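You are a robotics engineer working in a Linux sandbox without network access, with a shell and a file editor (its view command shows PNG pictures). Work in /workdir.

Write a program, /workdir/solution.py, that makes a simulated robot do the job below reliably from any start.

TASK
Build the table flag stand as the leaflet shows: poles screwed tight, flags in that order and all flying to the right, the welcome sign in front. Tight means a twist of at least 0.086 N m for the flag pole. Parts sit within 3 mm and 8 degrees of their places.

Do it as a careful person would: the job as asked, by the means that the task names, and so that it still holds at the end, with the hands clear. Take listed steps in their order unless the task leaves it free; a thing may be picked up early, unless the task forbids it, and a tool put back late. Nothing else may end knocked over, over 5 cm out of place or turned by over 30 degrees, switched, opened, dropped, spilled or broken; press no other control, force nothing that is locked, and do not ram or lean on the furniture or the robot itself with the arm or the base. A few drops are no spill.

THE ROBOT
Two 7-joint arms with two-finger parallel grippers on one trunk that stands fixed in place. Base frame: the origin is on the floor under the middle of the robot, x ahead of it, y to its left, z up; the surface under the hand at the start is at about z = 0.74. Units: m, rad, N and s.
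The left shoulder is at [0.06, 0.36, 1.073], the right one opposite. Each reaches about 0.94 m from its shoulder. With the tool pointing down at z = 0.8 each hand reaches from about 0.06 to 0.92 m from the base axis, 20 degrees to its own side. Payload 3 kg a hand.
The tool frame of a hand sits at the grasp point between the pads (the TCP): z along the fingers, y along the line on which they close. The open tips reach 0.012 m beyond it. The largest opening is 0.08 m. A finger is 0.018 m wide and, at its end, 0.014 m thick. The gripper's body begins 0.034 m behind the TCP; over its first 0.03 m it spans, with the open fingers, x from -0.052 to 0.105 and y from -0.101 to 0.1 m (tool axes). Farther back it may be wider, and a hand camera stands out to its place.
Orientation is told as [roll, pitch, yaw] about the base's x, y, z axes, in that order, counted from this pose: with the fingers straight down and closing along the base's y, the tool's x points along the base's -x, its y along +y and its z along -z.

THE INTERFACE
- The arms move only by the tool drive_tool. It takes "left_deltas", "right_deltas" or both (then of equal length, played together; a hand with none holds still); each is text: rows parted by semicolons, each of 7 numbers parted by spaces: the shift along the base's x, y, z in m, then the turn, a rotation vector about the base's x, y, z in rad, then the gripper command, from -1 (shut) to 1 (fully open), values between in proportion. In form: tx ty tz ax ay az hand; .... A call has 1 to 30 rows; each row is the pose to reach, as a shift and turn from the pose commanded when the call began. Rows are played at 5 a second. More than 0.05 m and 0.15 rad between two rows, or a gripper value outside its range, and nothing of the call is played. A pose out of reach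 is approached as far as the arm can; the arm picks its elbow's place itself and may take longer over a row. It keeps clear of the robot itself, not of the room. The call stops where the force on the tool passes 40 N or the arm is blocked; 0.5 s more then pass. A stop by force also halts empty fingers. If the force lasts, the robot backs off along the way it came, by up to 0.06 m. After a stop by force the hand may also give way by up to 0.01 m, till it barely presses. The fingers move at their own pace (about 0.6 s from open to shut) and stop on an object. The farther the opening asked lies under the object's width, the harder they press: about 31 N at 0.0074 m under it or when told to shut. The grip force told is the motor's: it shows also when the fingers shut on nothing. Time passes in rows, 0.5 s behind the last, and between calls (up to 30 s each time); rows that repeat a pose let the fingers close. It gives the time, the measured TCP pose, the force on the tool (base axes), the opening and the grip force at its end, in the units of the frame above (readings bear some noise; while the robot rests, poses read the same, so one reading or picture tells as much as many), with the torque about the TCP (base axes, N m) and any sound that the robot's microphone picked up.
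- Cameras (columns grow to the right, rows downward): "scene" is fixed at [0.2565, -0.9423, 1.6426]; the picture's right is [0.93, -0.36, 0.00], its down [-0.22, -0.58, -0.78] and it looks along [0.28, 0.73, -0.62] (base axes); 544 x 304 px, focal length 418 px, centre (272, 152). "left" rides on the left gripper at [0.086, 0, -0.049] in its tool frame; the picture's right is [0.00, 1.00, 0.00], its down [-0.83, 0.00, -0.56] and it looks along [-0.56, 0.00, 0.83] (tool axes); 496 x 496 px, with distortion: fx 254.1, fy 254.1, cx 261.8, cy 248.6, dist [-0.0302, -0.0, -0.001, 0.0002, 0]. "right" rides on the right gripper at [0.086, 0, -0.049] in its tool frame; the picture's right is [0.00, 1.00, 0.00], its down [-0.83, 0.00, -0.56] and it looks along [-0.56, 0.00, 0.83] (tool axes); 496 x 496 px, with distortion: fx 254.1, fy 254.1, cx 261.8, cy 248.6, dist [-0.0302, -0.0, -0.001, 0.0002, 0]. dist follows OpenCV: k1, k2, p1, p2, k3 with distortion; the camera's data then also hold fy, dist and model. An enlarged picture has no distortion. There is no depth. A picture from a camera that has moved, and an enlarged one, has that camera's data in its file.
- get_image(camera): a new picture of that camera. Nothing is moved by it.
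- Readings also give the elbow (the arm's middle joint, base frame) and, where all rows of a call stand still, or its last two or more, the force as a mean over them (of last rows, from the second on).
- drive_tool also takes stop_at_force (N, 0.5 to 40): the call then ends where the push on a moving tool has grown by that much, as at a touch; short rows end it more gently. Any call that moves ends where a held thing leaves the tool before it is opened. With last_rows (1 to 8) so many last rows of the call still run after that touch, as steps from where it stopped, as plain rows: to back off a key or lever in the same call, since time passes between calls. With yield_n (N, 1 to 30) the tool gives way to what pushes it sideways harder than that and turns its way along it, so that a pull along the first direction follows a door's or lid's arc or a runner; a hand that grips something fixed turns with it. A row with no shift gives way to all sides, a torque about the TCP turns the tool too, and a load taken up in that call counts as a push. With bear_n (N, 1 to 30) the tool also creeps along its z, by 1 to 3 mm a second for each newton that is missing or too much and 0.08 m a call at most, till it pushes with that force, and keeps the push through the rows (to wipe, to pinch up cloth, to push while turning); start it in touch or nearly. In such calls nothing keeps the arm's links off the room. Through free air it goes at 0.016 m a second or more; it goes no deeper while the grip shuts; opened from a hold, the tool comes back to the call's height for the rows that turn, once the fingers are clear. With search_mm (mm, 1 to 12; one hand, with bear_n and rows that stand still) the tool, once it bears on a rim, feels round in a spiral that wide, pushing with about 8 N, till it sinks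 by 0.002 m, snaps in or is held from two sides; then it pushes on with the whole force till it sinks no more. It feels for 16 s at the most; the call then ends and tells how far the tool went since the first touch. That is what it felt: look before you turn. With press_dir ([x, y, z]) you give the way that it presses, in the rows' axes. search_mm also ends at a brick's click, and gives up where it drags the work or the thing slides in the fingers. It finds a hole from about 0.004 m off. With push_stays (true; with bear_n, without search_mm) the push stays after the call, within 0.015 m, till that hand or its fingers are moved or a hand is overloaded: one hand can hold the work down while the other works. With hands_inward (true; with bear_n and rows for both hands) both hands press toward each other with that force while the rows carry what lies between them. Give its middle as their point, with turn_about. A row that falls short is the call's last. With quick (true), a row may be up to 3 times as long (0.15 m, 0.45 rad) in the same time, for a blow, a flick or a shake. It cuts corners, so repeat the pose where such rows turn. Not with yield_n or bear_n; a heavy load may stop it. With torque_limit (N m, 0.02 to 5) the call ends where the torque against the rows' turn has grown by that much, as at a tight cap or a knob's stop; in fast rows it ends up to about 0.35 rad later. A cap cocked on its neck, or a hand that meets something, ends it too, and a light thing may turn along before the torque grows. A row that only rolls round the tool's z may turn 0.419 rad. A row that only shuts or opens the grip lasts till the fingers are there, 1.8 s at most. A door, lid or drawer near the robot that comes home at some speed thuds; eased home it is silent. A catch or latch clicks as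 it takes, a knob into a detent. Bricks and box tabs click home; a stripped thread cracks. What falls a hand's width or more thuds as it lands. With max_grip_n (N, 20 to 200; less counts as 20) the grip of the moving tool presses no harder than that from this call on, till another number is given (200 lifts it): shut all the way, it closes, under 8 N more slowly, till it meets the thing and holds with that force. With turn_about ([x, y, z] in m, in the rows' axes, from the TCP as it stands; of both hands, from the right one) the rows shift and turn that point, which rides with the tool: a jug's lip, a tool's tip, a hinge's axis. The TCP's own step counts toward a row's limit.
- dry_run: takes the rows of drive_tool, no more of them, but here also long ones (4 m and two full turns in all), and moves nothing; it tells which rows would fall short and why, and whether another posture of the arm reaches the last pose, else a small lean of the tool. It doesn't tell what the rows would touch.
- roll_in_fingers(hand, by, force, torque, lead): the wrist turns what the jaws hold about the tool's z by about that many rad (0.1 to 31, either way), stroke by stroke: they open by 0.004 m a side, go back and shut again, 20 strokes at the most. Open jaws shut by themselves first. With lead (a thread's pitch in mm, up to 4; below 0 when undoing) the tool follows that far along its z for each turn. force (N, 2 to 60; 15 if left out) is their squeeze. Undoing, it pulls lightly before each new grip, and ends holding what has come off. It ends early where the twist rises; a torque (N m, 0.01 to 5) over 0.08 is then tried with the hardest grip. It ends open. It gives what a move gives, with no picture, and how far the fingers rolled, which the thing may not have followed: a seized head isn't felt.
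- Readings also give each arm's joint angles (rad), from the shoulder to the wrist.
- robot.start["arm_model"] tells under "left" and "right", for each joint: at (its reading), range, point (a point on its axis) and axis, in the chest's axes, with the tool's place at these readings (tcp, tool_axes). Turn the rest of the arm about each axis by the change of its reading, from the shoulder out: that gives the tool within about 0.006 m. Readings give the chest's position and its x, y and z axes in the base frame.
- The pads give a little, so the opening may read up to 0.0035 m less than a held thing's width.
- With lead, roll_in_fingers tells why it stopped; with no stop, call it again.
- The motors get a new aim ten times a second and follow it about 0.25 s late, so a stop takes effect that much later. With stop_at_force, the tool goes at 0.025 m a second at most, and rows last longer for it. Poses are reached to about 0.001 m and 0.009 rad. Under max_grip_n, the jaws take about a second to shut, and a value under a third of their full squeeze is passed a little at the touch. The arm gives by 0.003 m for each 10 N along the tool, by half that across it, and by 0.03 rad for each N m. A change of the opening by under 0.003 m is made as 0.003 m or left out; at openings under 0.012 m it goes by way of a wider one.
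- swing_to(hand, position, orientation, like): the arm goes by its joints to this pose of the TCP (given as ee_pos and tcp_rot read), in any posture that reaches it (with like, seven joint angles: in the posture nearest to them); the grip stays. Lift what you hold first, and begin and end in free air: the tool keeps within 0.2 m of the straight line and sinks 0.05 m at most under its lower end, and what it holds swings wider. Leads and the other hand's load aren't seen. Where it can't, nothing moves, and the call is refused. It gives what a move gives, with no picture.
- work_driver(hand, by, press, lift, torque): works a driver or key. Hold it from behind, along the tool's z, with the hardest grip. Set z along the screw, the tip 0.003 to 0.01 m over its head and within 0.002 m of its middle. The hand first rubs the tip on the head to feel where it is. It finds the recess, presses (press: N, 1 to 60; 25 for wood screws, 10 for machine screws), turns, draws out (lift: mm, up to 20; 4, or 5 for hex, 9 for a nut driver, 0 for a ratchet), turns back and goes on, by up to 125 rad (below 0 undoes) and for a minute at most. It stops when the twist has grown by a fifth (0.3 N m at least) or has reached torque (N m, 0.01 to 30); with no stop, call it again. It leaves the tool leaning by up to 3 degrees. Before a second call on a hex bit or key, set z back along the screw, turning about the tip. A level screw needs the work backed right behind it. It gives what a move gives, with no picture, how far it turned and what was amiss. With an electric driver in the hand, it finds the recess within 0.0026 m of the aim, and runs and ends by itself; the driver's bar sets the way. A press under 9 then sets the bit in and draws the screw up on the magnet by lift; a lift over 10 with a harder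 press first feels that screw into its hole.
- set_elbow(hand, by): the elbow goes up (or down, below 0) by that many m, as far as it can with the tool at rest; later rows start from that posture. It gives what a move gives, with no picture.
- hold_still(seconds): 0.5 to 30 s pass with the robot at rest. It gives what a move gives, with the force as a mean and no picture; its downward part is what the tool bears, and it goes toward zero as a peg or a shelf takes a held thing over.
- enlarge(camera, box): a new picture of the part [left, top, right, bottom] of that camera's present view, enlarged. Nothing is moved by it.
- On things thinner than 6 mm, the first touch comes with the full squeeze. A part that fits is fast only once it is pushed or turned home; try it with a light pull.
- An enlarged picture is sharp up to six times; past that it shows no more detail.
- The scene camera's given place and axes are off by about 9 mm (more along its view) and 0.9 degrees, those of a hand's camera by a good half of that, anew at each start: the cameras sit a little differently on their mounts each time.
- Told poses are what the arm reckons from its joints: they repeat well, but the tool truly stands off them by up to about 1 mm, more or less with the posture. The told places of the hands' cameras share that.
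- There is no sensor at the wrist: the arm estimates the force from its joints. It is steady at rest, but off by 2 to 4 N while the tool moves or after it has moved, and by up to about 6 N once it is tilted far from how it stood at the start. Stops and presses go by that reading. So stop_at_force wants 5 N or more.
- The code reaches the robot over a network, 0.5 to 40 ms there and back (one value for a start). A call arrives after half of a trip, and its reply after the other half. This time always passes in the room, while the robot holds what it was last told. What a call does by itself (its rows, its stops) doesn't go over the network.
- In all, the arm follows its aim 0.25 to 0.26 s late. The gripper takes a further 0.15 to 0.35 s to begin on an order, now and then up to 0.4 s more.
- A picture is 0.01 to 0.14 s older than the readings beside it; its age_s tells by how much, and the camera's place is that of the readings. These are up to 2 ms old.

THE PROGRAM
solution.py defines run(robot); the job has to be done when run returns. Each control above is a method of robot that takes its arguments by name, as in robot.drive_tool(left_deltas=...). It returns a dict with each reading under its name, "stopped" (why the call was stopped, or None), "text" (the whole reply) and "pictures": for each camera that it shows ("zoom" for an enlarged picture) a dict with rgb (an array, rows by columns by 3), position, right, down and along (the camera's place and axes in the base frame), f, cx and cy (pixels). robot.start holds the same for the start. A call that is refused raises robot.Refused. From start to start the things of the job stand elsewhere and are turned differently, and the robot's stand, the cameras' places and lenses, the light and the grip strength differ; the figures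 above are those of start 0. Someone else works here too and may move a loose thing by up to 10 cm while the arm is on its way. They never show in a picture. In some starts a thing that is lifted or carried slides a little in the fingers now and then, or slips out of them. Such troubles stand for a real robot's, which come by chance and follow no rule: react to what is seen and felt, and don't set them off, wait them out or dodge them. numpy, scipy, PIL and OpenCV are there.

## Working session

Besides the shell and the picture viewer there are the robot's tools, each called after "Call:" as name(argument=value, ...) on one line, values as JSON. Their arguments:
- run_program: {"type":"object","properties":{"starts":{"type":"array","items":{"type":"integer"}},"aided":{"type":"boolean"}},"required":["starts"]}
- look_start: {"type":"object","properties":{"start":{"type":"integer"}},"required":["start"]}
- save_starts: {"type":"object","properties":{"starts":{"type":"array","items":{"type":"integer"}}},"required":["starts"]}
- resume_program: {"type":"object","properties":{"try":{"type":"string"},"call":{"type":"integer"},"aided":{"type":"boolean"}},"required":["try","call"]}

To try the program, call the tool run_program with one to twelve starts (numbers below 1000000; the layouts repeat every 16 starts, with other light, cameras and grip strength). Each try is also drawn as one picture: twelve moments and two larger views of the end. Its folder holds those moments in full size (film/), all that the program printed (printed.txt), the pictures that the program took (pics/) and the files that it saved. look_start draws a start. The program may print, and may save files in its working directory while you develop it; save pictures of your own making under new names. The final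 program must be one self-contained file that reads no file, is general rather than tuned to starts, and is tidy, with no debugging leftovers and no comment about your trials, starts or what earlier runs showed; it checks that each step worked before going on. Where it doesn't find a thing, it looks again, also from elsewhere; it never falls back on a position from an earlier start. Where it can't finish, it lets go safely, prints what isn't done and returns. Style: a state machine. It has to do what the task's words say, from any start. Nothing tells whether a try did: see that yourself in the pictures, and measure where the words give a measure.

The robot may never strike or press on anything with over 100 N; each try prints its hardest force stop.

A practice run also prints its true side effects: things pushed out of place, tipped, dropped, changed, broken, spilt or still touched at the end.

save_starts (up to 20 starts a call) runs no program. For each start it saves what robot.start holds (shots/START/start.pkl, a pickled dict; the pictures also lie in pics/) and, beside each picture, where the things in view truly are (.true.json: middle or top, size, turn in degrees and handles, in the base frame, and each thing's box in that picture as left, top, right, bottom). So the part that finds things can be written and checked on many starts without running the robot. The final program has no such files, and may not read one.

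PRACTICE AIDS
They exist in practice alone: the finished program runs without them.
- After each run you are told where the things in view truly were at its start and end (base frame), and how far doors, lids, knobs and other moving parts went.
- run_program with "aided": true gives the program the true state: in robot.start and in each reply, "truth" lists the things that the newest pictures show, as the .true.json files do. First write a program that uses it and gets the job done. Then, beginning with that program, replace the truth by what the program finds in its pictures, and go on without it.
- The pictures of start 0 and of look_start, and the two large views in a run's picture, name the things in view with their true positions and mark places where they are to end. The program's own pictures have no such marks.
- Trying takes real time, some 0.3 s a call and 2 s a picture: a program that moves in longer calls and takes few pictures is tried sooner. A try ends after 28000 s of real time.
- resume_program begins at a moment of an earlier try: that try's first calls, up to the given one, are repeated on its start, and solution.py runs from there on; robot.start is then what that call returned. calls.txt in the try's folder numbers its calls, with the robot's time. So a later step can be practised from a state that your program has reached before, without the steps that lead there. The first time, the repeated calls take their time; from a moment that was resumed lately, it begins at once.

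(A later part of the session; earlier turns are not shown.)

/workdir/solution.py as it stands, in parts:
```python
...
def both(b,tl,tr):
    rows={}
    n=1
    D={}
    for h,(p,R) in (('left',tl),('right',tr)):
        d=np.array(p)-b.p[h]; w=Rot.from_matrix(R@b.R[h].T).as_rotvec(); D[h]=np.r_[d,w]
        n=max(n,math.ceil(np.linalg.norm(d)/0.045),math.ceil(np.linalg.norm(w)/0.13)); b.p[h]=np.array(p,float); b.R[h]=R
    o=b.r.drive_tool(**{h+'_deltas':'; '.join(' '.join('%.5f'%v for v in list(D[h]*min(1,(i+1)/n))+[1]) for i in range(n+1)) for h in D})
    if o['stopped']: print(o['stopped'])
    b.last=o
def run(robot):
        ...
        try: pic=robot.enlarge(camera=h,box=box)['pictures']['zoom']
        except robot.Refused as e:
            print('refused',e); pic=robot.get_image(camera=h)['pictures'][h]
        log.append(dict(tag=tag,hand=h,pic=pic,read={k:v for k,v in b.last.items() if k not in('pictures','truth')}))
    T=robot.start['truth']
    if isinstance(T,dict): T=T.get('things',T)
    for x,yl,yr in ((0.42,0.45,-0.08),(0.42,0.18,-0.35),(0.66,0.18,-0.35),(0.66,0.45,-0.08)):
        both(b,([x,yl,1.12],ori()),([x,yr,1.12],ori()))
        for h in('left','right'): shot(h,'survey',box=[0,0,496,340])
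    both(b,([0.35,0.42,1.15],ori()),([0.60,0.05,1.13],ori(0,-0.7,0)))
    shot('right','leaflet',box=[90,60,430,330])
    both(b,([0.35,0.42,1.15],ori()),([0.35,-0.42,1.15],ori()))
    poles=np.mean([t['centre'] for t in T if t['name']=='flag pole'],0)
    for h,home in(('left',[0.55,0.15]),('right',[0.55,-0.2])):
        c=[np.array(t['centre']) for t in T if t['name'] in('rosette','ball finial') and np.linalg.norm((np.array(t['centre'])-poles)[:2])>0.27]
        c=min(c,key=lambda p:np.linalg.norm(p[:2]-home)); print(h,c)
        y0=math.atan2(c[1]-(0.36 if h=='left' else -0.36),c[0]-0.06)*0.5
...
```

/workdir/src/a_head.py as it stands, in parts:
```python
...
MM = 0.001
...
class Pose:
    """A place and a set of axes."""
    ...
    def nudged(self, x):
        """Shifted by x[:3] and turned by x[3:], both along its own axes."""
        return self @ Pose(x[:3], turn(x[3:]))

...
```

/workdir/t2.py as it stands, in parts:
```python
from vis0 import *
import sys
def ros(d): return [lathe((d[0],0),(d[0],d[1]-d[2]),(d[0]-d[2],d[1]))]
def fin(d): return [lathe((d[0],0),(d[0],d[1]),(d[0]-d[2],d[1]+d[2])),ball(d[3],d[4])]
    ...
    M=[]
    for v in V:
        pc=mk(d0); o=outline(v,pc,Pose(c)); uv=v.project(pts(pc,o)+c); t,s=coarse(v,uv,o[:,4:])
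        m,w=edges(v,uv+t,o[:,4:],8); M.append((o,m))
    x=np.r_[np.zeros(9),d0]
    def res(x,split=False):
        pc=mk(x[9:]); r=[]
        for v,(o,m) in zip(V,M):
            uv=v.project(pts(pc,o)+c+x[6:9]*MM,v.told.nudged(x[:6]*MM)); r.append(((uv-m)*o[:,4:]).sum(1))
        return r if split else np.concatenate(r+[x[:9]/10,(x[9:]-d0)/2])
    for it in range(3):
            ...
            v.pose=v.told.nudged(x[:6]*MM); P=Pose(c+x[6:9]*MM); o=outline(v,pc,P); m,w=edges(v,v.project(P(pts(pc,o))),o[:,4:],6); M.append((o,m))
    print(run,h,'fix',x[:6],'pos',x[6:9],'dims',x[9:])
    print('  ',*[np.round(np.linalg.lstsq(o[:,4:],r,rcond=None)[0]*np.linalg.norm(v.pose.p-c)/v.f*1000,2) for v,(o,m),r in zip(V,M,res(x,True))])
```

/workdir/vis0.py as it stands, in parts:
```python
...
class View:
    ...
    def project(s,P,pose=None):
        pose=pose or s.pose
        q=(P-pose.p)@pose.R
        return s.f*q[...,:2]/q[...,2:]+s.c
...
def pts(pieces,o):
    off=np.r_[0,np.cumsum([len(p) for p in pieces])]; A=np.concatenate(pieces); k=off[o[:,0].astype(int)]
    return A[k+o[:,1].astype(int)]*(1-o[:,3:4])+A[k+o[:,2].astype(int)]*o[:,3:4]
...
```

```bash
cd /workdir; python3 - <<'E'
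s=open('t2.py').read()
s=s.replace("x=np.r_[np.zeros(9),d0]","x=np.r_[np.zeros(9),d0,np.zeros(18)]; G=[e['tag'][1] for e in E]; nd=len(d0)")
s=s.replace("mk(x[9:])","mk(x[9:9+nd])").replace("for v,(o,m) in zip(V,M):\n            uv=v.project(pts(pc,o)+c+x[6:9]*MM","for v,(o,m),g in zip(V,M,G):\n            uv=v.project(pts(pc,o)+c+x[6:9]*MM+x[9+nd:].reshape(6,3)[g]*MM")
s=s.replace("(x[9:]-d0)/2]","(x[9:9+nd]-d0)/2,x[9+nd:]*W]").replace("import sys","import sys\nW=float(sys.argv.pop(1))")
s=s.replace("for v in V:\n            v.pose=v.told.nudged(x[:6]*MM); P=Pose(c+x[6:9]*MM)","for v,g in zip(V,G):\n            v.pose=v.told.nudged(x[:6]*MM); P=Pose(c+x[6:9]*MM+x[9+nd:].reshape(6,3)[g]*MM)")
s=s.replace("'dims',x[9:])","'dims',x[9:9+nd],'\\n  groups',*x[9+nd:].reshape(6,3))")
open('t2.py','w').write(s)
E
python3 t2.py 6 runs/006_start0 runs/006_start4
```

```text
runs/006_start0 left fix [-5.44 -0.66  0.19 -7.7  -2.35  4.86] pos [-0.51  1.04  0.93] dims [ 6.83 15.85  2.    8.19 22.85] 
  groups [-0.46  0.3  -1.1 ] [0.09 0.08 0.02] [ 0.03 -0.09 -0.04] [-0.12  0.02  0.04] [-0.04 -0.04  0.09] [ 0.1  -0.04 -0.09]
   [0.09 0.08] [-0.1  -0.09] [-0.03 -0.12] [-0.06 -0.1 ] [ 0.09 -0.01] [-0.06  0.08] [-0.02 -0.02] [-0.02  0.01] [-0.    0.01] [-0.   -0.01]
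runs/006_start0 right fix [-2.86  1.75 -6.26 -6.25  2.82 -4.38] pos [-1.22 -0.26 -0.08] dims [ 6.78 15.32  2.    8.14 22.62] 
  groups [-0.07  0.28 -0.08] [ 0.2  -0.02  0.  ] [0.04 0.28 0.05] [-0.08 -0.18  0.02] [ 0.11 -0.01  0.14] [-0.08 -0.03 -0.19]
   [-0.05 -0.05] [ 0.05 -0.11] [-0.  0.] [0.01 0.  ] [-0.04  0.04] [ 0.01 -0.05] [-0.   -0.01] [-0.02  0.01] [-0.01 -0.  ] [ 0.01 -0.  ]
runs/006_start4 left fix [ 0.66  0.95  0.7   9.14 -2.18  6.12] pos [-1.19  0.75  0.81] dims [15.99  8.46  2.04] 
  groups [ 1.33 -0.49 -0.01] [ 1.19 -1.3  -0.47] [ 0.04  2.79 -0.02] [ 0.03 -3.05 -0.04] [-0.03  0.03  0.11] [-0.15  0.04  0.64]
   [-0.15  0.03] [ 0.01 -0.04] [ 0.09 -0.05] [ 0.07 -0.06] [-0.53  0.5 ] [-0.04  0.32] [ 0.   -0.04] [-0.03 -0.03] [-0.02 -0.  ] [ 0.01 -0.02]
runs/006_start4 right fix [ 2.8   5.19  3.21  2.   -2.58 -7.78] pos [0.94 0.29 0.59] dims [ 6.83 15.36  2.    8.22 22.82] 
  groups [-0.1  -0.16 -1.25] [-0.03 -0.01  0.  ] [ 0.07  0.   -0.14] [ 0.19 -0.04  0.08] [0.03 0.08 0.17] [-0.07  0.07 -0.51]
   [0.11 0.04] [-0.05 -0.01] [-0.01 -0.15] [ 0.01 -0.06] [0.02 0.08] [-0.02 -0.03] [0. 0.] [-0.02  0.01] [-0.01 -0.01] [-0.01 -0.02]
```

```bash
cd /workdir; cat > t4.py <<'E'
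from vis0 import *
import sys
st,log=pickle.load(open('runs/006_start4/log.pkl','rb'))
fix={'left':np.array([0.06,2.14,-10.99,0.03,2.35,-0.71])*MM,'right':np.array([2.56,4.73,2.75,-0.71,-1.09,-9.66])*MM}
V=[View(e['pic'],fix[e['hand']]) for e in log if e['tag']=='survey']
for v in V[:]:
    pass
v=V[4]; im=v.rgb
for n,P in dict(table=(0.62,0.25,0.74),base=(0.5,0.06,0.768),block=(0.69,0.425,0.77),ros=(0.534,0.42,0.749),ros2=(0.769,0.068,0.749),rack=(0.675,-0.07,0.756),green=(0.70,-0.09,0.805),red=(0.74,-0.09,0.805),yel=(0.78,-0.09,0.805),blue=(0.82,-0.09,0.805),box=(1.02,-0.15,0.85),fin=(0.581,-0.193,0.763)).items():
    o=[]
    for v in V:
        u=np.round(v.project(np.array(P))).astype(int)
        if 0<=u[0]<496 and 0<=u[1]<325: c=v.rgb[u[1],u[0]]+8; o.append('%3d %5.2f %5.2f'%(c[1],np.log(c[0]/c[1]),np.log(c[1]/c[2])))
        else: o.append(' '*15)
    print('%6s'%n,'|'.join(o))
X,Y=np.meshgrid(np.arange(1.15,0.25,-0.002),np.arange(0.8,-0.6,-0.002),indexing='ij')
def layer(z):
    L=[]
    for v in V:
        uv=v.project(np.dstack([X,Y,np.full_like(X,z)])).astype(np.float32); im=v.rgb.copy(); im[int(v.c[1]+0.30*v.f):]=np.nan
        L.append(cv2.remap(im,uv[...,0],uv[...,1],cv2.INTER_LINEAR,borderValue=(np.nan,)*3))
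    return np.nan_to_num(np.nanmedian(L,0))
cv2.imwrite('v/a.png',np.vstack([np.hstack([layer(0.747),layer(0.768)]),np.hstack([layer(0.805),layer(0.86)])])[...,::-1])
E
python3 t4.py 2>/dev/null
```

```text
 table 113 -0.13 -0.03|119 -0.12 -0.02|112 -0.14 -0.04|               |114 -0.14 -0.04|               |123 -0.14 -0.04|107 -0.14 -0.03
  base  82  0.10  0.14| 71  0.21  0.19| 75  0.17  0.21| 84  0.09  0.02|105  0.04  0.12|               |               | 59  0.17  0.23
 block 119  0.09  0.32| 81  0.14  0.54|119  0.08  0.28|               | 67  0.13  0.77|               |131  0.07  0.31|               
   ros  88  0.11  0.72|               |149  0.03  0.61|               |154  0.03  0.64|               |155  0.13  0.82|               
  ros2 148  0.14  0.71| 93  0.15  0.82| 92  0.11  0.83|111  0.09  0.58|117  0.16  0.83|151  0.02  0.60|207  0.15  0.76| 83  0.11  0.71
  rack 110 -0.13  0.01|103 -0.10  0.03|127 -0.11  0.00|129 -0.10  0.04| 78  0.07  0.30| 70  0.08  0.30|               | 80  0.13  0.30
 green  77 -0.94  0.47| 84 -0.93  0.50| 80 -0.95  0.47| 81 -0.96  0.50| 80 -0.77  0.43| 76 -0.69  0.42|               | 81 -0.81  0.44
   red  31  0.97  0.03| 32  0.99  0.03| 32  0.95  0.10| 30  0.99  0.11| 31  0.95  0.07| 27  1.01  0.04|               | 31  0.80  0.10
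   yel                |               |               |               | 98  0.12  1.41| 90  0.14  1.36|               | 88  0.18  1.48
  blue                |               |               |               | 44 -0.38 -0.62| 38 -0.50 -0.61|               | 37 -0.52 -0.50
   box                |               |               |               |               |               |               |               
   fin                | 92  0.12  1.30|114  0.04  0.71| 91  0.11  1.33|191  0.01  0.52|244  0.07  0.43|               | 97  0.12  1.17
```

View /workdir/v/a.png

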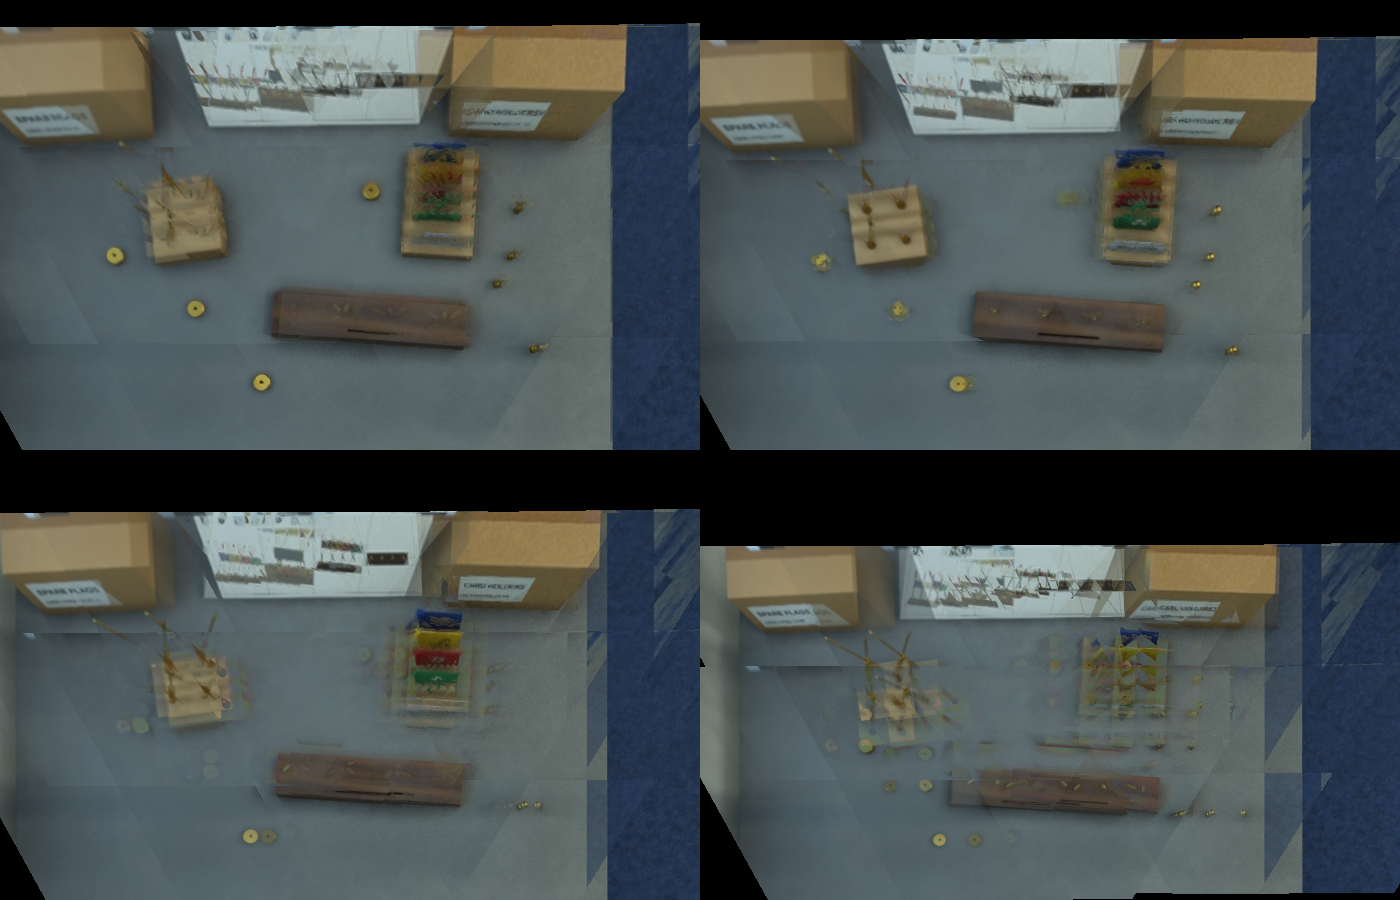

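```bash
cd /workdir; sed -i 's/box=\[0,0,496,340\]/box=[42,0,482,440]/; s/hold=1)/hold=3)/g; s/for i in range(n+1)) for h in D/for i in range(n+2)) for h in D/' solution.py; grep -n "hold=3\|42,0" solution.py | cut -c1-80
```

```text
52:    for x,yl,yr in ((0.42,0.45,-0.08),(0.42,0.18,-0.35),(0.66,0.18,-0.35),(0.
54:        for h in('left','right'): shot(h,'survey',box=[42,0,482,440])
66:                b.move(h,[c[0],c[1],z],ori(0,0,y0+y),hold=3); shot(h,('cal',g
68:            R=ori(roll,0,y0); b.move(h,c+R@np.array([0,dy,-0.13]),R,hold=3); 
```

Call:
run_program(starts=[1,2,3,5,6,8,9,10,12,13,14,15], aided=true)

```text
start 1: the program ran to its end; ended at 92 s after 61 calls; force stops 0; side effects: none; picture: runs/007_start1/film.png
truly, at the start (base frame, m): weighted flag base middle [0.615, 0.15, 0.764], turned -90.0 degrees; rosette middle [0.753, 0.022, 0.744], turned 142.0 degrees; table flag middle [0.842, -0.154, 0.784], turned -89.0 degrees; ball finial middle [0.802, 0.086, 0.755], turned 179.0 degrees; rosette middle [0.815, 0.216, 0.744], turned -113.0 degrees; table flag middle [0.802, -0.155, 0.784], turned -89.0 degrees; ball finial middle [0.547, -0.095, 0.755], turned -16.0 degrees; rosette middle [0.747, 0.233, 0.744], turned 34.0 degrees; table flag middle [0.762, -0.155, 0.784], turned -89.0 degrees; ball finial middle [0.498, 0.045, 0.755], turned -53.0 degrees; rosette middle [0.715, 0.095, 0.744], turned -42.0 degrees; table flag middle [0.722, -0.155, 0.784], turned -89.0 degrees; ball finial middle [0.5, -0.074, 0.755], turned -2.0 degrees; welcome sign middle [0.677, -0.161, 0.764], turned -89.0 degrees; flag pole middle [0.74, 0.482, 0.839], turned 89.0 degrees; flag pole middle [0.81, 0.48, 0.839], turned 89.0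 degrees
truly, at the end (base frame, m): weighted flag base middle [0.615, 0.15, 0.764], turned -90.0 degrees; rosette middle [0.753, 0.022, 0.744], turned 142.0 degrees; table flag middle [0.842, -0.154, 0.784], turned -89.0 degrees; ball finial middle [0.802, 0.086, 0.755], turned 179.0 degrees; rosette middle [0.815, 0.216, 0.744], turned -113.0 degrees; table flag middle [0.802, -0.155, 0.784], turned -89.0 degrees; ball finial middle [0.547, -0.095, 0.755], turned -16.0 degrees; rosette middle [0.747, 0.233, 0.744], turned 34.0 degrees; table flag middle [0.762, -0.155, 0.784], turned -89.0 degrees; ball finial middle [0.498, 0.045, 0.755], turned -53.0 degrees; rosette middle [0.715, 0.095, 0.744], turned -42.0 degrees; table flag middle [0.722, -0.155, 0.784], turned -89.0 degrees; ball finial middle [0.5, -0.074, 0.755], turned -2.0 degrees; welcome sign middle [0.677, -0.161, 0.764], turned -89.0 degrees; flag pole middle [0.74, 0.482, 0.839], turned 89.0 degrees; flag pole middle [0.81, 0.48, 0.839], turned 89.0 degrees
left [0.498 0.045 0.755]
right [ 0.547 -0.095  0.755]

start 2: the program ran to its end; ended at 89 s after 61 calls; force stops 0; side effects: none; picture: runs/007_start2/film.png
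truly, at the start (base frame, m): weighted flag base middle [0.565, 0.05, 0.764], turned -90.0 degrees; rosette middle [0.789, -0.08, 0.744], turned 72.0 degrees; table flag middle [0.676, -0.258, 0.784], turned -94.0 degrees; ball finial middle [0.648, -0.007, 0.755], turned 20.0 degrees; rosette middle [0.44, 0.037, 0.744], turned -108.0 degrees; table flag middle [0.636, -0.255, 0.784], turned -94.0 degrees; ball finial middle [0.756, 0.088, 0.755], turned 100.0 degrees; rosette middle [0.721, 0.026, 0.744], turned -145.0 degrees; table flag middle [0.596, -0.253, 0.784], turned -94.0 degrees; ball finial middle [0.444, -0.08, 0.755], turned 151.0 degrees; rosette middle [0.647, 0.135, 0.744], turned 76.0 degrees; table flag middle [0.557, -0.25, 0.784], turned -94.0 degrees; ball finial middle [0.745, -0.381, 0.755], turned -72.0 degrees; welcome sign middle [0.511, -0.252, 0.764], turned -94.0 degrees; flag pole middle [0.576, 0.372, 0.839], turned 95.0 degrees; flag pole middle [0.646, 0.378, 0.839], turned 95.0 degrees
truly, at the end (base frame, m): weighted flag base middle [0.565, 0.05, 0.764], turned -90.0 degrees; rosette middle [0.789, -0.08, 0.744], turned 72.0 degrees; table flag middle [0.676, -0.258, 0.784], turned -94.0 degrees; ball finial middle [0.648, -0.007, 0.755], turned 20.0 degrees; rosette middle [0.44, 0.037, 0.744], turned -108.0 degrees; table flag middle [0.636, -0.255, 0.784], turned -94.0 degrees; ball finial middle [0.756, 0.088, 0.755], turned 100.0 degrees; rosette middle [0.721, 0.026, 0.744], turned -145.0 degrees; table flag middle [0.596, -0.253, 0.784], turned -94.0 degrees; ball finial middle [0.444, -0.08, 0.755], turned 151.0 degrees; rosette middle [0.647, 0.135, 0.744], turned 76.0 degrees; table flag middle [0.557, -0.25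, 0.784], turned -94.0 degrees; ball finial middle [0.745, -0.381, 0.755], turned -72.0 degrees; welcome sign middle [0.511, -0.252, 0.764], turned -94.0 degrees; flag pole middle [0.576, 0.372, 0.839], turned 95.0 degrees; flag pole middle [0.646, 0.378, 0.839], turned 95.0 degrees
left [0.44  0.037 0.744]
right [ 0.444 -0.08   0.755]

start 3: the program ran to its end; ended at 93 s after 61 calls; force stops 0; side effects: none; picture: runs/007_start3/film.png
truly, at the start (base frame, m): weighted flag base middle [0.565, 0.05, 0.764], turned -90.0 degrees; rosette middle [0.479, -0.007, 0.744], turned -11.0 degrees; table flag middle [0.825, -0.207, 0.784], turned -92.0 degrees; ball finial middle [0.491, -0.393, 0.755], turned -67.0 degrees; rosette middle [0.456, 0.049, 0.744], turned -82.0 degrees; table flag middle [0.785, -0.206, 0.784], turned -92.0 degrees; ball finial middle [0.69, -0.054, 0.755], turned -81.0 degrees; rosette middle [0.719, 0.189, 0.744], turned 124.0 degrees; table flag middle [0.745, -0.204, 0.784], turned -92.0 degrees; ball finial middle [0.789, -0.348, 0.755], turned 88.0 degrees; rosette middle [0.736, -0.018, 0.744], turned -161.0 degrees; table flag middle [0.705, -0.203, 0.784], turned -92.0 degrees; ball finial middle [0.603, -0.361, 0.755], turned 157.0 degrees; welcome sign middle [0.66, -0.206, 0.764], turned -92.0 degrees; flag pole middle [0.729, 0.387, 0.839], turned 62.0 degrees; flag pole middle [0.791, 0.354, 0.839], turned 62.0 degrees
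truly, at the end (base frame, m): weighted flag base middle [0.565, 0.05, 0.764], turned -90.0 degrees; rosette middle [0.479, -0.007, 0.744], turned -11.0 degrees; table flag middle [0.825, -0.207, 0.784], turned -92.0 degrees; ball finial middle [0.491, -0.393, 0.755], turned -67.0 degrees; rosette middle [0.456, 0.049, 0.744], turned -82.0 degrees; table flag middle [0.785, -0.206, 0.784], turned -92.0 degrees; ball finial middle [0.69, -0.054, 0.755], turned -81.0 degrees; rosette middle [0.719, 0.189, 0.744], turned 124.0 degrees; table flag middle [0.745, -0.204, 0.784], turned -92.0 degrees; ball finial middle [0.789, -0.348, 0.755], turned 88.0 degrees; rosette middle [0.736, -0.018, 0.744], turned -161.0 degrees; table flag middle [0.705, -0.203, 0.784], turned -92.0 degrees; ball finial middle [0.603, -0.361, 0.755], turned 157.0 degrees; welcome sign middle [0.66, -0.206, 0.764], turned -92.0 degrees; flag pole middle [0.729, 0.387, 0.839], turned 62.0 degrees; flag pole middle [0.791, 0.354, 0.839], turned 62.0 degrees
left [0.456 0.049 0.744]
right [ 0.603 -0.361  0.755]

start 5: the program ran to its end; ended at 89 s after 61 calls; force stops 0; side effects: none; picture: runs/007_start5/film.png
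truly, at the start (base frame, m): weighted flag base middle [0.529, 0.207, 0.764], turned -99.0 degrees; rosette middle [0.651, 0.321, 0.744], turned 83.0 degrees; table flag middle [0.815, 0.03, 0.784], turned -81.0 degrees; ball finial middle [0.518, -0.094, 0.755], turned 101.0 degrees; rosette middle [0.755, 0.259, 0.744], turned 58.0 degrees; table flag middle [0.775, 0.024, 0.784], turned -81.0 degrees; ball finial middle [0.686, 0.149, 0.755], turned 94.0 degrees; rosette middle [0.756, 0.173, 0.744], turned 23.0 degrees; table flag middle [0.736, 0.019, 0.784], turned -81.0 degrees; ball finial middle [0.506, -0.045, 0.755], turned 150.0 degrees; rosette middle [0.816, -0.134, 0.744], turned 175.0 degrees; table flag middle [0.696, 0.013, 0.784], turned -81.0 degrees; ball finial middle [0.736, -0.141, 0.755], turned 37.0 degrees; welcome sign middle [0.653, 0.001, 0.764], turned -81.0 degrees; flag pole middle [0.643, 0.546, 0.839], turned 81.0 degrees; flag pole middle [0.712, 0.534, 0.839], turned 81.0 degrees
truly, at the end (base frame, m): weighted flag base middle [0.529, 0.207, 0.764], turned -99.0 degrees; rosette middle [0.651, 0.321, 0.744], turned 83.0 degrees; table flag middle [0.815, 0.03, 0.784], turned -81.0 degrees; ball finial middle [0.518, -0.094, 0.755], turned 101.0 degrees; rosette middle [0.755, 0.259, 0.744], turned 58.0 degrees; table flag middle [0.775, 0.024, 0.784], turned -81.0 degrees; ball finial middle [0.686, 0.149, 0.755], turned 94.0 degrees; rosette middle [0.756, 0.173, 0.744], turned 23.0 degrees; table flag middle [0.736, 0.019, 0.784], turned -81.0 degrees; ball finial middle [0.506, -0.045, 0.755], turned 150.0 degrees; rosette middle [0.816, -0.134, 0.744], turned 175.0 degrees; table flag middle [0.696, 0.013, 0.784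], turned -81.0 degrees; ball finial middle [0.736, -0.141, 0.755], turned 37.0 degrees; welcome sign middle [0.653, 0.001, 0.764], turned -81.0 degrees; flag pole middle [0.643, 0.546, 0.839], turned 81.0 degrees; flag pole middle [0.712, 0.534, 0.839], turned 81.0 degrees
left [0.686 0.149 0.755]
right [ 0.518 -0.094  0.755]

start 6: the program ran to its end; ended at 92 s after 61 calls; force stops 0; side effects: none; picture: runs/007_start6/film.png
truly, at the start (base frame, m): weighted flag base middle [0.615, 0.2, 0.764], turned -90.0 degrees; rosette middle [0.463, 0.218, 0.744], turned 61.0 degrees; table flag middle [0.86, -0.065, 0.784], turned -90.0 degrees; ball finial middle [0.442, 0.087, 0.755], turned 139.0 degrees; rosette middle [0.79, 0.227, 0.744], turned 175.0 degrees; table flag middle [0.82, -0.065, 0.784], turned -90.0 degrees; ball finial middle [0.397, -0.081, 0.755], turned 82.0 degrees; rosette middle [0.83, 0.37, 0.744], turned -90.0 degrees; table flag middle [0.78, -0.065, 0.784], turned -90.0 degrees; ball finial middle [0.697, -0.233, 0.755], turned -3.0 degrees; rosette middle [0.713, 0.257, 0.744], turned -68.0 degrees; table flag middle [0.74, -0.065, 0.784], turned -90.0 degrees; ball finial middle [0.559, -0.052, 0.755], turned -135.0 degrees; welcome sign middle [0.695, -0.07, 0.764], turned -90.0 degrees; flag pole middle [0.53, 0.584, 0.839], turned 80.0 degrees; flag pole middle [0.599, 0.572, 0.839], turned 80.0 degrees
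truly, at the end (base frame, m): weighted flag base middle [0.615, 0.2, 0.764], turned -90.0 degrees; rosette middle [0.463, 0.218, 0.744], turned 61.0 degrees; table flag middle [0.86, -0.065, 0.784], turned -90.0 degrees; ball finial middle [0.442, 0.087, 0.755], turned 139.0 degrees; rosette middle [0.79, 0.227, 0.744], turned 175.0 degrees; table flag middle [0.82, -0.065, 0.784], turned -90.0 degrees; ball finial middle [0.397, -0.081, 0.755], turned 82.0 degrees; rosette middle [0.83, 0.37, 0.744], turned -90.0 degrees; table flag middle [0.78, -0.065, 0.784], turned -90.0 degrees; ball finial middle [0.697, -0.233, 0.755], turned -3.0 degrees; rosette middle [0.713, 0.257, 0.744], turned -68.0 degrees; table flag middle [0.74, -0.065, 0.784], turned -90.0 degrees; ball finial middle [0.559, -0.052, 0.755], turned -135.0 degrees; welcome sign middle [0.695, -0.07, 0.764], turned -90.0 degrees; flag pole middle [0.53, 0.584, 0.839], turned 80.0 degrees; flag pole middle [0.599, 0.572, 0.839], turned 80.0 degrees
left [0.463 0.218 0.744]
right [ 0.559 -0.052  0.755]

start 8: the program ran to its end; ended at 92 s after 61 calls; force stops 0; side effects: none; picture: runs/007_start8/film.png
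truly, at the start (base frame, m): weighted flag base middle [0.565, 0.1, 0.764], turned -90.0 degrees; rosette middle [0.699, 0.16, 0.744], turned -140.0 degrees; table flag middle [0.821, -0.168, 0.784], turned -92.0 degrees; ball finial middle [0.361, 0.008, 0.755], turned -153.0 degrees; rosette middle [0.476, -0.011, 0.744], turned -75.0 degrees; table flag middle [0.781, -0.167, 0.784], turned -92.0 degrees; ball finial middle [0.709, 0.071, 0.755], turned 173.0 degrees; rosette middle [0.756, -0.003, 0.744], turned -84.0 degrees; table flag middle [0.741, -0.165, 0.784], turned -92.0 degrees; ball finial middle [0.475, -0.06, 0.755], turned 43.0 degrees; rosette middle [0.68, -0.047, 0.744], turned -122.0 degrees; table flag middle [0.701, -0.164, 0.784], turned -92.0 degrees; ball finial middle [0.629, -0.272, 0.755], turned -147.0 degrees; welcome sign middle [0.656, -0.168, 0.764], turned -92.0 degrees; flag pole middle [0.563, 0.473, 0.839], turned 50.0 degrees; flag pole middle [0.617, 0.429, 0.839], turned 50.0 degrees
truly, at the end (base frame, m): weighted flag base middle [0.565, 0.1, 0.764], turned -90.0 degrees; rosette middle [0.699, 0.16, 0.744], turned -140.0 degrees; table flag middle [0.821, -0.168, 0.784], turned -92.0 degrees; ball finial middle [0.361, 0.008, 0.755], turned -153.0 degrees; rosette middle [0.476, -0.011, 0.744], turned -75.0 degrees; table flag middle [0.781, -0.167, 0.784], turned -92.0 degrees; ball finial middle [0.709, 0.071, 0.755], turned 173.0 degrees; rosette middle [0.756, -0.003, 0.744], turned -84.0 degrees; table flag middle [0.741, -0.165, 0.784], turned -92.0 degrees; ball finial middle [0.475, -0.06, 0.755], turned 43.0 degrees; rosette middle [0.68, -0.047, 0.744], turned -122.0 degrees; table flag middle [0.701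, -0.164, 0.784], turned -92.0 degrees; ball finial middle [0.629, -0.272, 0.755], turned -147.0 degrees; welcome sign middle [0.656, -0.168, 0.764], turned -92.0 degrees; flag pole middle [0.563, 0.473, 0.839], turned 50.0 degrees; flag pole middle [0.617, 0.429, 0.839], turned 50.0 degrees
left [0.699 0.16  0.744]
right [ 0.629 -0.272  0.755]

start 9: the program ran to its end; ended at 90 s after 61 calls; force stops 0; side effects: none; picture: runs/007_start9/film.png
truly, at the start (base frame, m): weighted flag base middle [0.648, 0.109, 0.764], turned -85.0 degrees; rosette middle [0.79, 0.37, 0.744], turned -143.0 degrees; table flag middle [0.8, -0.179, 0.784], turned -89.0 degrees; ball finial middle [0.673, -0.291, 0.755], turned 56.0 degrees; rosette middle [0.485, 0.034, 0.744], turned -149.0 degrees; table flag middle [0.76, -0.18, 0.784], turned -89.0 degrees; ball finial middle [0.742, -0.061, 0.755], turned -174.0 degrees; rosette middle [0.789, 0.203, 0.744], turned 160.0 degrees; table flag middle [0.72, -0.18, 0.784], turned -89.0 degrees; ball finial middle [0.464, -0.144, 0.755], turned 98.0 degrees; rosette middle [0.798, -0.002, 0.744], turned -10.0 degrees; table flag middle [0.68, -0.181, 0.784], turned -89.0 degrees; ball finial middle [0.604, -0.288, 0.755], turned -162.0 degrees; welcome sign middle [0.635, -0.187, 0.764], turned -89.0 degrees; flag pole middle [0.622, 0.424, 0.839], turned 92.0 degrees; flag pole middle [0.692, 0.426, 0.839], turned 92.0 degrees
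truly, at the end (base frame, m): weighted flag base middle [0.648, 0.109, 0.764], turned -85.0 degrees; rosette middle [0.79, 0.37, 0.744], turned -143.0 degrees; table flag middle [0.8, -0.179, 0.784], turned -89.0 degrees; ball finial middle [0.673, -0.291, 0.755], turned 56.0 degrees; rosette middle [0.485, 0.034, 0.744], turned -149.0 degrees; table flag middle [0.76, -0.18, 0.784], turned -89.0 degrees; ball finial middle [0.742, -0.061, 0.755], turned -174.0 degrees; rosette middle [0.789, 0.203, 0.744], turned 160.0 degrees; table flag middle [0.72, -0.18, 0.784], turned -89.0 degrees; ball finial middle [0.464, -0.144, 0.755], turned 98.0 degrees; rosette middle [0.798, -0.002, 0.744], turned -10.0 degrees; table flag middle [0.68, -0.181, 0.784], turned -89.0 degrees; ball finial middle [0.604, -0.288, 0.755], turned -162.0 degrees; welcome sign middle [0.635, -0.187, 0.764], turned -89.0 degrees; flag pole middle [0.622, 0.424, 0.839], turned 92.0 degrees; flag pole middle [0.692, 0.426, 0.839], turned 92.0 degrees
left [0.485 0.034 0.744]
right [ 0.464 -0.144  0.755]

start 10: the program ran to its end; ended at 93 s after 61 calls; force stops 0; side effects: none; picture: runs/007_start10/film.png
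truly, at the start (base frame, m): weighted flag base middle [0.423, -0.127, 0.764], turned 101.0 degrees; rosette middle [0.825, 0.021, 0.744], turned 102.0 degrees; table flag middle [0.812, -0.25, 0.784], turned -92.0 degrees; ball finial middle [0.623, -0.383, 0.755], turned -107.0 degrees; rosette middle [0.731, 0.425, 0.744], turned -57.0 degrees; table flag middle [0.772, -0.248, 0.784], turned -92.0 degrees; ball finial middle [0.898, -0.117, 0.755], turned 120.0 degrees; rosette middle [0.589, 0.215, 0.744], turned 47.0 degrees; table flag middle [0.732, -0.246, 0.784], turned -92.0 degrees; ball finial middle [0.669, -0.407, 0.755], turned 31.0 degrees; rosette middle [0.717, -0.028, 0.744], turned -71.0 degrees; table flag middle [0.692, -0.245, 0.784], turned -92.0 degrees; ball finial middle [0.527, -0.504, 0.755], turned -1.0 degrees; welcome sign middle [0.647, -0.248, 0.764], turned -92.0 degrees; flag pole middle [0.738, 0.272, 0.839], turned 81.0 degrees; flag pole middle [0.807, 0.261, 0.839], turned 81.0 degrees
truly, at the end (base frame, m): weighted flag base middle [0.423, -0.127, 0.764], turned 101.0 degrees; rosette middle [0.825, 0.021, 0.744], turned 102.0 degrees; table flag middle [0.812, -0.25, 0.784], turned -92.0 degrees; ball finial middle [0.623, -0.383, 0.755], turned -107.0 degrees; rosette middle [0.731, 0.425, 0.744], turned -57.0 degrees; table flag middle [0.772, -0.248, 0.784], turned -92.0 degrees; ball finial middle [0.898, -0.117, 0.755], turned 120.0 degrees; rosette middle [0.589, 0.215, 0.744], turned 47.0 degrees; table flag middle [0.732, -0.246, 0.784], turned -92.0 degrees; ball finial middle [0.669, -0.407, 0.755], turned 31.0 degrees; rosette middle [0.717, -0.028, 0.744], turned -71.0 degrees; table flag middle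 [0.692, -0.245, 0.784], turned -92.0 degrees; ball finial middle [0.527, -0.504, 0.755], turned -1.0 degrees; welcome sign middle [0.647, -0.248, 0.764], turned -92.0 degrees; flag pole middle [0.738, 0.272, 0.839], turned 81.0 degrees; flag pole middle [0.807, 0.261, 0.839], turned 81.0 degrees
left [ 0.717 -0.028  0.744]
right [ 0.623 -0.383  0.755]

start 12: the program ran to its end; ended at 89 s after 61 calls; force stops 0; side effects: none; picture: runs/007_start12/film.png
truly, at the start (base frame, m): weighted flag base middle [0.491, 0.195, 0.764], turned 67.0 degrees; rosette middle [0.521, 0.441, 0.744], turned 65.0 degrees; table flag middle [0.819, -0.099, 0.784], turned -90.0 degrees; ball finial middle [0.681, 0.286, 0.755], turned -149.0 degrees; rosette middle [0.658, 0.112, 0.744], turned 22.0 degrees; table flag middle [0.779, -0.099, 0.784], turned -90.0 degrees; ball finial middle [0.489, -0.102, 0.755], turned 175.0 degrees; rosette middle [0.462, -0.051, 0.744], turned 81.0 degrees; table flag middle [0.739, -0.1, 0.784], turned -90.0 degrees; ball finial middle [0.761, 0.072, 0.755], turned 139.0 degrees; rosette middle [0.734, 0.279, 0.744], turned -85.0 degrees; table flag middle [0.699, -0.1, 0.784], turned -90.0 degrees; ball finial middle [0.503, -0.168, 0.755], turned -25.0 degrees; welcome sign middle [0.654, -0.106, 0.764], turned -90.0 degrees; flag pole middle [0.684, 0.479, 0.839], turned 87.0 degrees; flag pole middle [0.754, 0.476, 0.839], turned 87.0 degrees
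truly, at the end (base frame, m): weighted flag base middle [0.491, 0.195, 0.764], turned 67.0 degrees; rosette middle [0.521, 0.441, 0.744], turned 65.0 degrees; table flag middle [0.819, -0.099, 0.784], turned -90.0 degrees; ball finial middle [0.681, 0.286, 0.755], turned -149.0 degrees; rosette middle [0.658, 0.112, 0.744], turned 22.0 degrees; table flag middle [0.779, -0.099, 0.784], turned -90.0 degrees; ball finial middle [0.489, -0.102, 0.755], turned 175.0 degrees; rosette middle [0.462, -0.051, 0.744], turned 81.0 degrees; table flag middle [0.739, -0.1, 0.784], turned -90.0 degrees; ball finial middle [0.761, 0.072, 0.755], turned 139.0 degrees; rosette middle [0.734, 0.279, 0.744], turned -85.0 degrees; table flag middle [0.699, -0.1, 0.784], turned -90.0 degrees; ball finial middle [0.503, -0.168, 0.755], turned -25.0 degrees; welcome sign middle [0.654, -0.106, 0.764], turned -90.0 degrees; flag pole middle [0.684, 0.479, 0.839], turned 87.0 degrees; flag pole middle [0.754, 0.476, 0.839], turned 87.0 degrees
left [0.658 0.112 0.744]
right [ 0.503 -0.168  0.755]

start 13: the program ran to its end; ended at 91 s after 61 calls; force stops 0; side effects: none; picture: runs/007_start13/film.png
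truly, at the start (base frame, m): weighted flag base middle [0.618, 0.259, 0.764], turned -93.0 degrees; rosette middle [0.725, 0.423, 0.744], turned 137.0 degrees; table flag middle [0.819, -0.022, 0.784], turned -93.0 degrees; ball finial middle [0.822, -0.178, 0.755], turned -148.0 degrees; rosette middle [0.866, 0.374, 0.744], turned -171.0 degrees; table flag middle [0.779, -0.02, 0.784], turned -93.0 degrees; ball finial middle [0.75, 0.095, 0.755], turned -85.0 degrees; rosette middle [0.746, 0.147, 0.744], turned -1.0 degrees; table flag middle [0.739, -0.018, 0.784], turned -93.0 degrees; rosette middle [0.78, 0.283, 0.744], turned -136.0 degrees; table flag middle [0.699, -0.016, 0.784], turned -93.0 degrees; ball finial middle [0.535, 0.084, 0.755], turned -11.0 degrees; welcome sign middle [0.653, -0.02, 0.764], turned -93.0 degrees; flag pole middle [0.564, 0.603, 0.839], turned 101.0 degrees; flag pole middle [0.633, 0.617, 0.839], turned 101.0 degrees; flag pole middle [0.577, 0.535, 0.839], turned 101.0 degrees
truly, at the end (base frame, m): weighted flag base middle [0.618, 0.259, 0.764], turned -93.0 degrees; rosette middle [0.725, 0.423, 0.744], turned 137.0 degrees; table flag middle [0.819, -0.022, 0.784], turned -93.0 degrees; ball finial middle [0.822, -0.178, 0.755], turned -148.0 degrees; rosette middle [0.866, 0.374, 0.744], turned -171.0 degrees; table flag middle [0.779, -0.02, 0.784], turned -93.0 degrees; ball finial middle [0.75, 0.095, 0.755], turned -85.0 degrees; rosette middle [0.746, 0.147, 0.744], turned -1.0 degrees; table flag middle [0.739, -0.018, 0.784], turned -93.0 degrees; ball finial middle [0.877, 0.224, 0.755], turned 119.0 degrees; rosette middle [0.78, 0.283, 0.744], turned -136.0 degrees; table flag middle [0.699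, -0.016, 0.784], turned -93.0 degrees; ball finial middle [0.535, 0.084, 0.755], turned -11.0 degrees; welcome sign middle [0.653, -0.02, 0.764], turned -93.0 degrees; flag pole middle [0.564, 0.603, 0.839], turned 101.0 degrees; flag pole middle [0.633, 0.617, 0.839], turned 101.0 degrees
left [0.535 0.084 0.755]
right [ 0.822 -0.178  0.755]

start 14: the program ran to its end; ended at 94 s after 61 calls; force stops 0; side effects: none; picture: runs/007_start14/film.png
truly, at the start (base frame, m): weighted flag base middle [0.517, 0.092, 0.764], turned -21.0 degrees; rosette middle [0.518, 0.276, 0.744], turned 73.0 degrees; table flag middle [0.773, -0.125, 0.784], turned -91.0 degrees; ball finial middle [0.592, -0.24, 0.755], turned 111.0 degrees; rosette middle [0.711, 0.281, 0.744], turned 53.0 degrees; table flag middle [0.733, -0.125, 0.784], turned -91.0 degrees; ball finial middle [0.752, -0.002, 0.755], turned 6.0 degrees; rosette middle [0.639, 0.281, 0.744], turned 38.0 degrees; table flag middle [0.693, -0.125, 0.784], turned -91.0 degrees; ball finial middle [0.741, 0.082, 0.755], turned -93.0 degrees; rosette middle [0.802, 0.161, 0.744], turned 115.0 degrees; table flag middle [0.653, -0.124, 0.784], turned -91.0 degrees; ball finial middle [0.544, -0.121, 0.755], turned -33.0 degrees; welcome sign middle [0.608, -0.129, 0.764], turned -91.0 degrees; flag pole middle [0.626, 0.471, 0.839], turned 100.0 degrees; flag pole middle [0.694, 0.484, 0.839], turned 100.0 degrees
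truly, at the end (base frame, m): weighted flag base middle [0.517, 0.092, 0.764], turned -21.0 degrees; rosette middle [0.518, 0.276, 0.744], turned 73.0 degrees; table flag middle [0.773, -0.125, 0.784], turned -91.0 degrees; ball finial middle [0.592, -0.24, 0.755], turned 111.0 degrees; rosette middle [0.711, 0.281, 0.744], turned 53.0 degrees; table flag middle [0.733, -0.125, 0.784], turned -91.0 degrees; ball finial middle [0.752, -0.002, 0.755], turned 6.0 degrees; rosette middle [0.639, 0.281, 0.744], turned 38.0 degrees; table flag middle [0.693, -0.125, 0.784], turned -91.0 degrees; ball finial middle [0.741, 0.082, 0.755], turned -93.0 degrees; rosette middle [0.802, 0.161, 0.744], turned 115.0 degrees; table flag middle [0.653, -0.124, 0.784], turned -91.0 degrees; ball finial middle [0.544, -0.121, 0.755], turned -33.0 degrees; welcome sign middle [0.608, -0.129, 0.764], turned -91.0 degrees; flag pole middle [0.626, 0.471, 0.839], turned 100.0 degrees; flag pole middle [0.694, 0.484, 0.839], turned 100.0 degrees
left [0.741 0.082 0.755]
right [ 0.592 -0.24   0.755]

start 15: the program ran to its end; ended at 94 s after 61 calls; force stops 0; side effects: none; picture: runs/007_start15/film.png
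truly, at the start (base frame, m): weighted flag base middle [0.565, -0.05, 0.764], turned -90.0 degrees; rosette middle [0.461, 0.186, 0.744], turned 135.0 degrees; table flag middle [0.822, -0.296, 0.784], turned -87.0 degrees; ball finial middle [0.648, 0.051, 0.755], turned 39.0 degrees; rosette middle [0.435, -0.058, 0.744], turned -156.0 degrees; table flag middle [0.782, -0.298, 0.784], turned -87.0 degrees; ball finial middle [0.659, -0.445, 0.755], turned 19.0 degrees; rosette middle [0.679, 0.103, 0.744], turned 169.0 degrees; table flag middle [0.742, -0.3, 0.784], turned -87.0 degrees; ball finial middle [0.409, -0.229, 0.755], turned 109.0 degrees; rosette middle [0.678, -0.111, 0.744], turned -81.0 degrees; table flag middle [0.702, -0.302, 0.784], turned -87.0 degrees; ball finial middle [0.653, -0.063, 0.755], turned -80.0 degrees; welcome sign middle [0.657, -0.31, 0.764], turned -87.0 degrees; flag pole middle [0.617, 0.294, 0.839], turned 95.0 degrees; flag pole middle [0.687, 0.299, 0.839], turned 95.0 degrees
truly, at the end (base frame, m): weighted flag base middle [0.565, -0.05, 0.764], turned -90.0 degrees; rosette middle [0.461, 0.186, 0.744], turned 135.0 degrees; table flag middle [0.822, -0.296, 0.784], turned -87.0 degrees; ball finial middle [0.648, 0.051, 0.755], turned 39.0 degrees; rosette middle [0.435, -0.058, 0.744], turned -156.0 degrees; table flag middle [0.782, -0.298, 0.784], turned -87.0 degrees; ball finial middle [0.659, -0.445, 0.755], turned 19.0 degrees; rosette middle [0.679, 0.103, 0.744], turned 169.0 degrees; table flag middle [0.742, -0.3, 0.784], turned -87.0 degrees; ball finial middle [0.409, -0.229, 0.755], turned 109.0 degrees; rosette middle [0.678, -0.111, 0.744], turned -81.0 degrees; table flag middle [0.702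, -0.302, 0.784], turned -87.0 degrees; ball finial middle [0.653, -0.063, 0.755], turned -80.0 degrees; welcome sign middle [0.657, -0.31, 0.764], turned -87.0 degrees; flag pole middle [0.617, 0.294, 0.839], turned 95.0 degrees; flag pole middle [0.687, 0.299, 0.839], turned 95.0 degrees
left [ 0.653 -0.063  0.755]
right [ 0.409 -0.229  0.755]
```

```bash
cd /workdir; cat > t5.py <<'E'
from vis0 import *
import glob
ims=[]
for r in sorted(glob.glob('runs/00[67]_start*'),key=lambda r:int(r.split('start')[1])):
    st,log=pickle.load(open(r+'/log.pkl','rb'))
    e=[e for e in log if e['tag']=='leaflet'][0]; im=e['pic']['rgb'][::-1,::-1,::-1][90:420].copy(); cv2.putText(im,r.split('start')[1],(5,25),0,0.9,(0,255,255),2); ims.append(cv2.resize(im,None,fx=0.8,fy=0.8,interpolation=cv2.INTER_AREA))
ims+=[ims[0]*0]*2
cv2.imwrite('v/a.png',np.vstack([np.hstack(ims[i:i+4]) for i in range(0,16,4)]))
E
python3 t5.py
```

```text
(no output)
```

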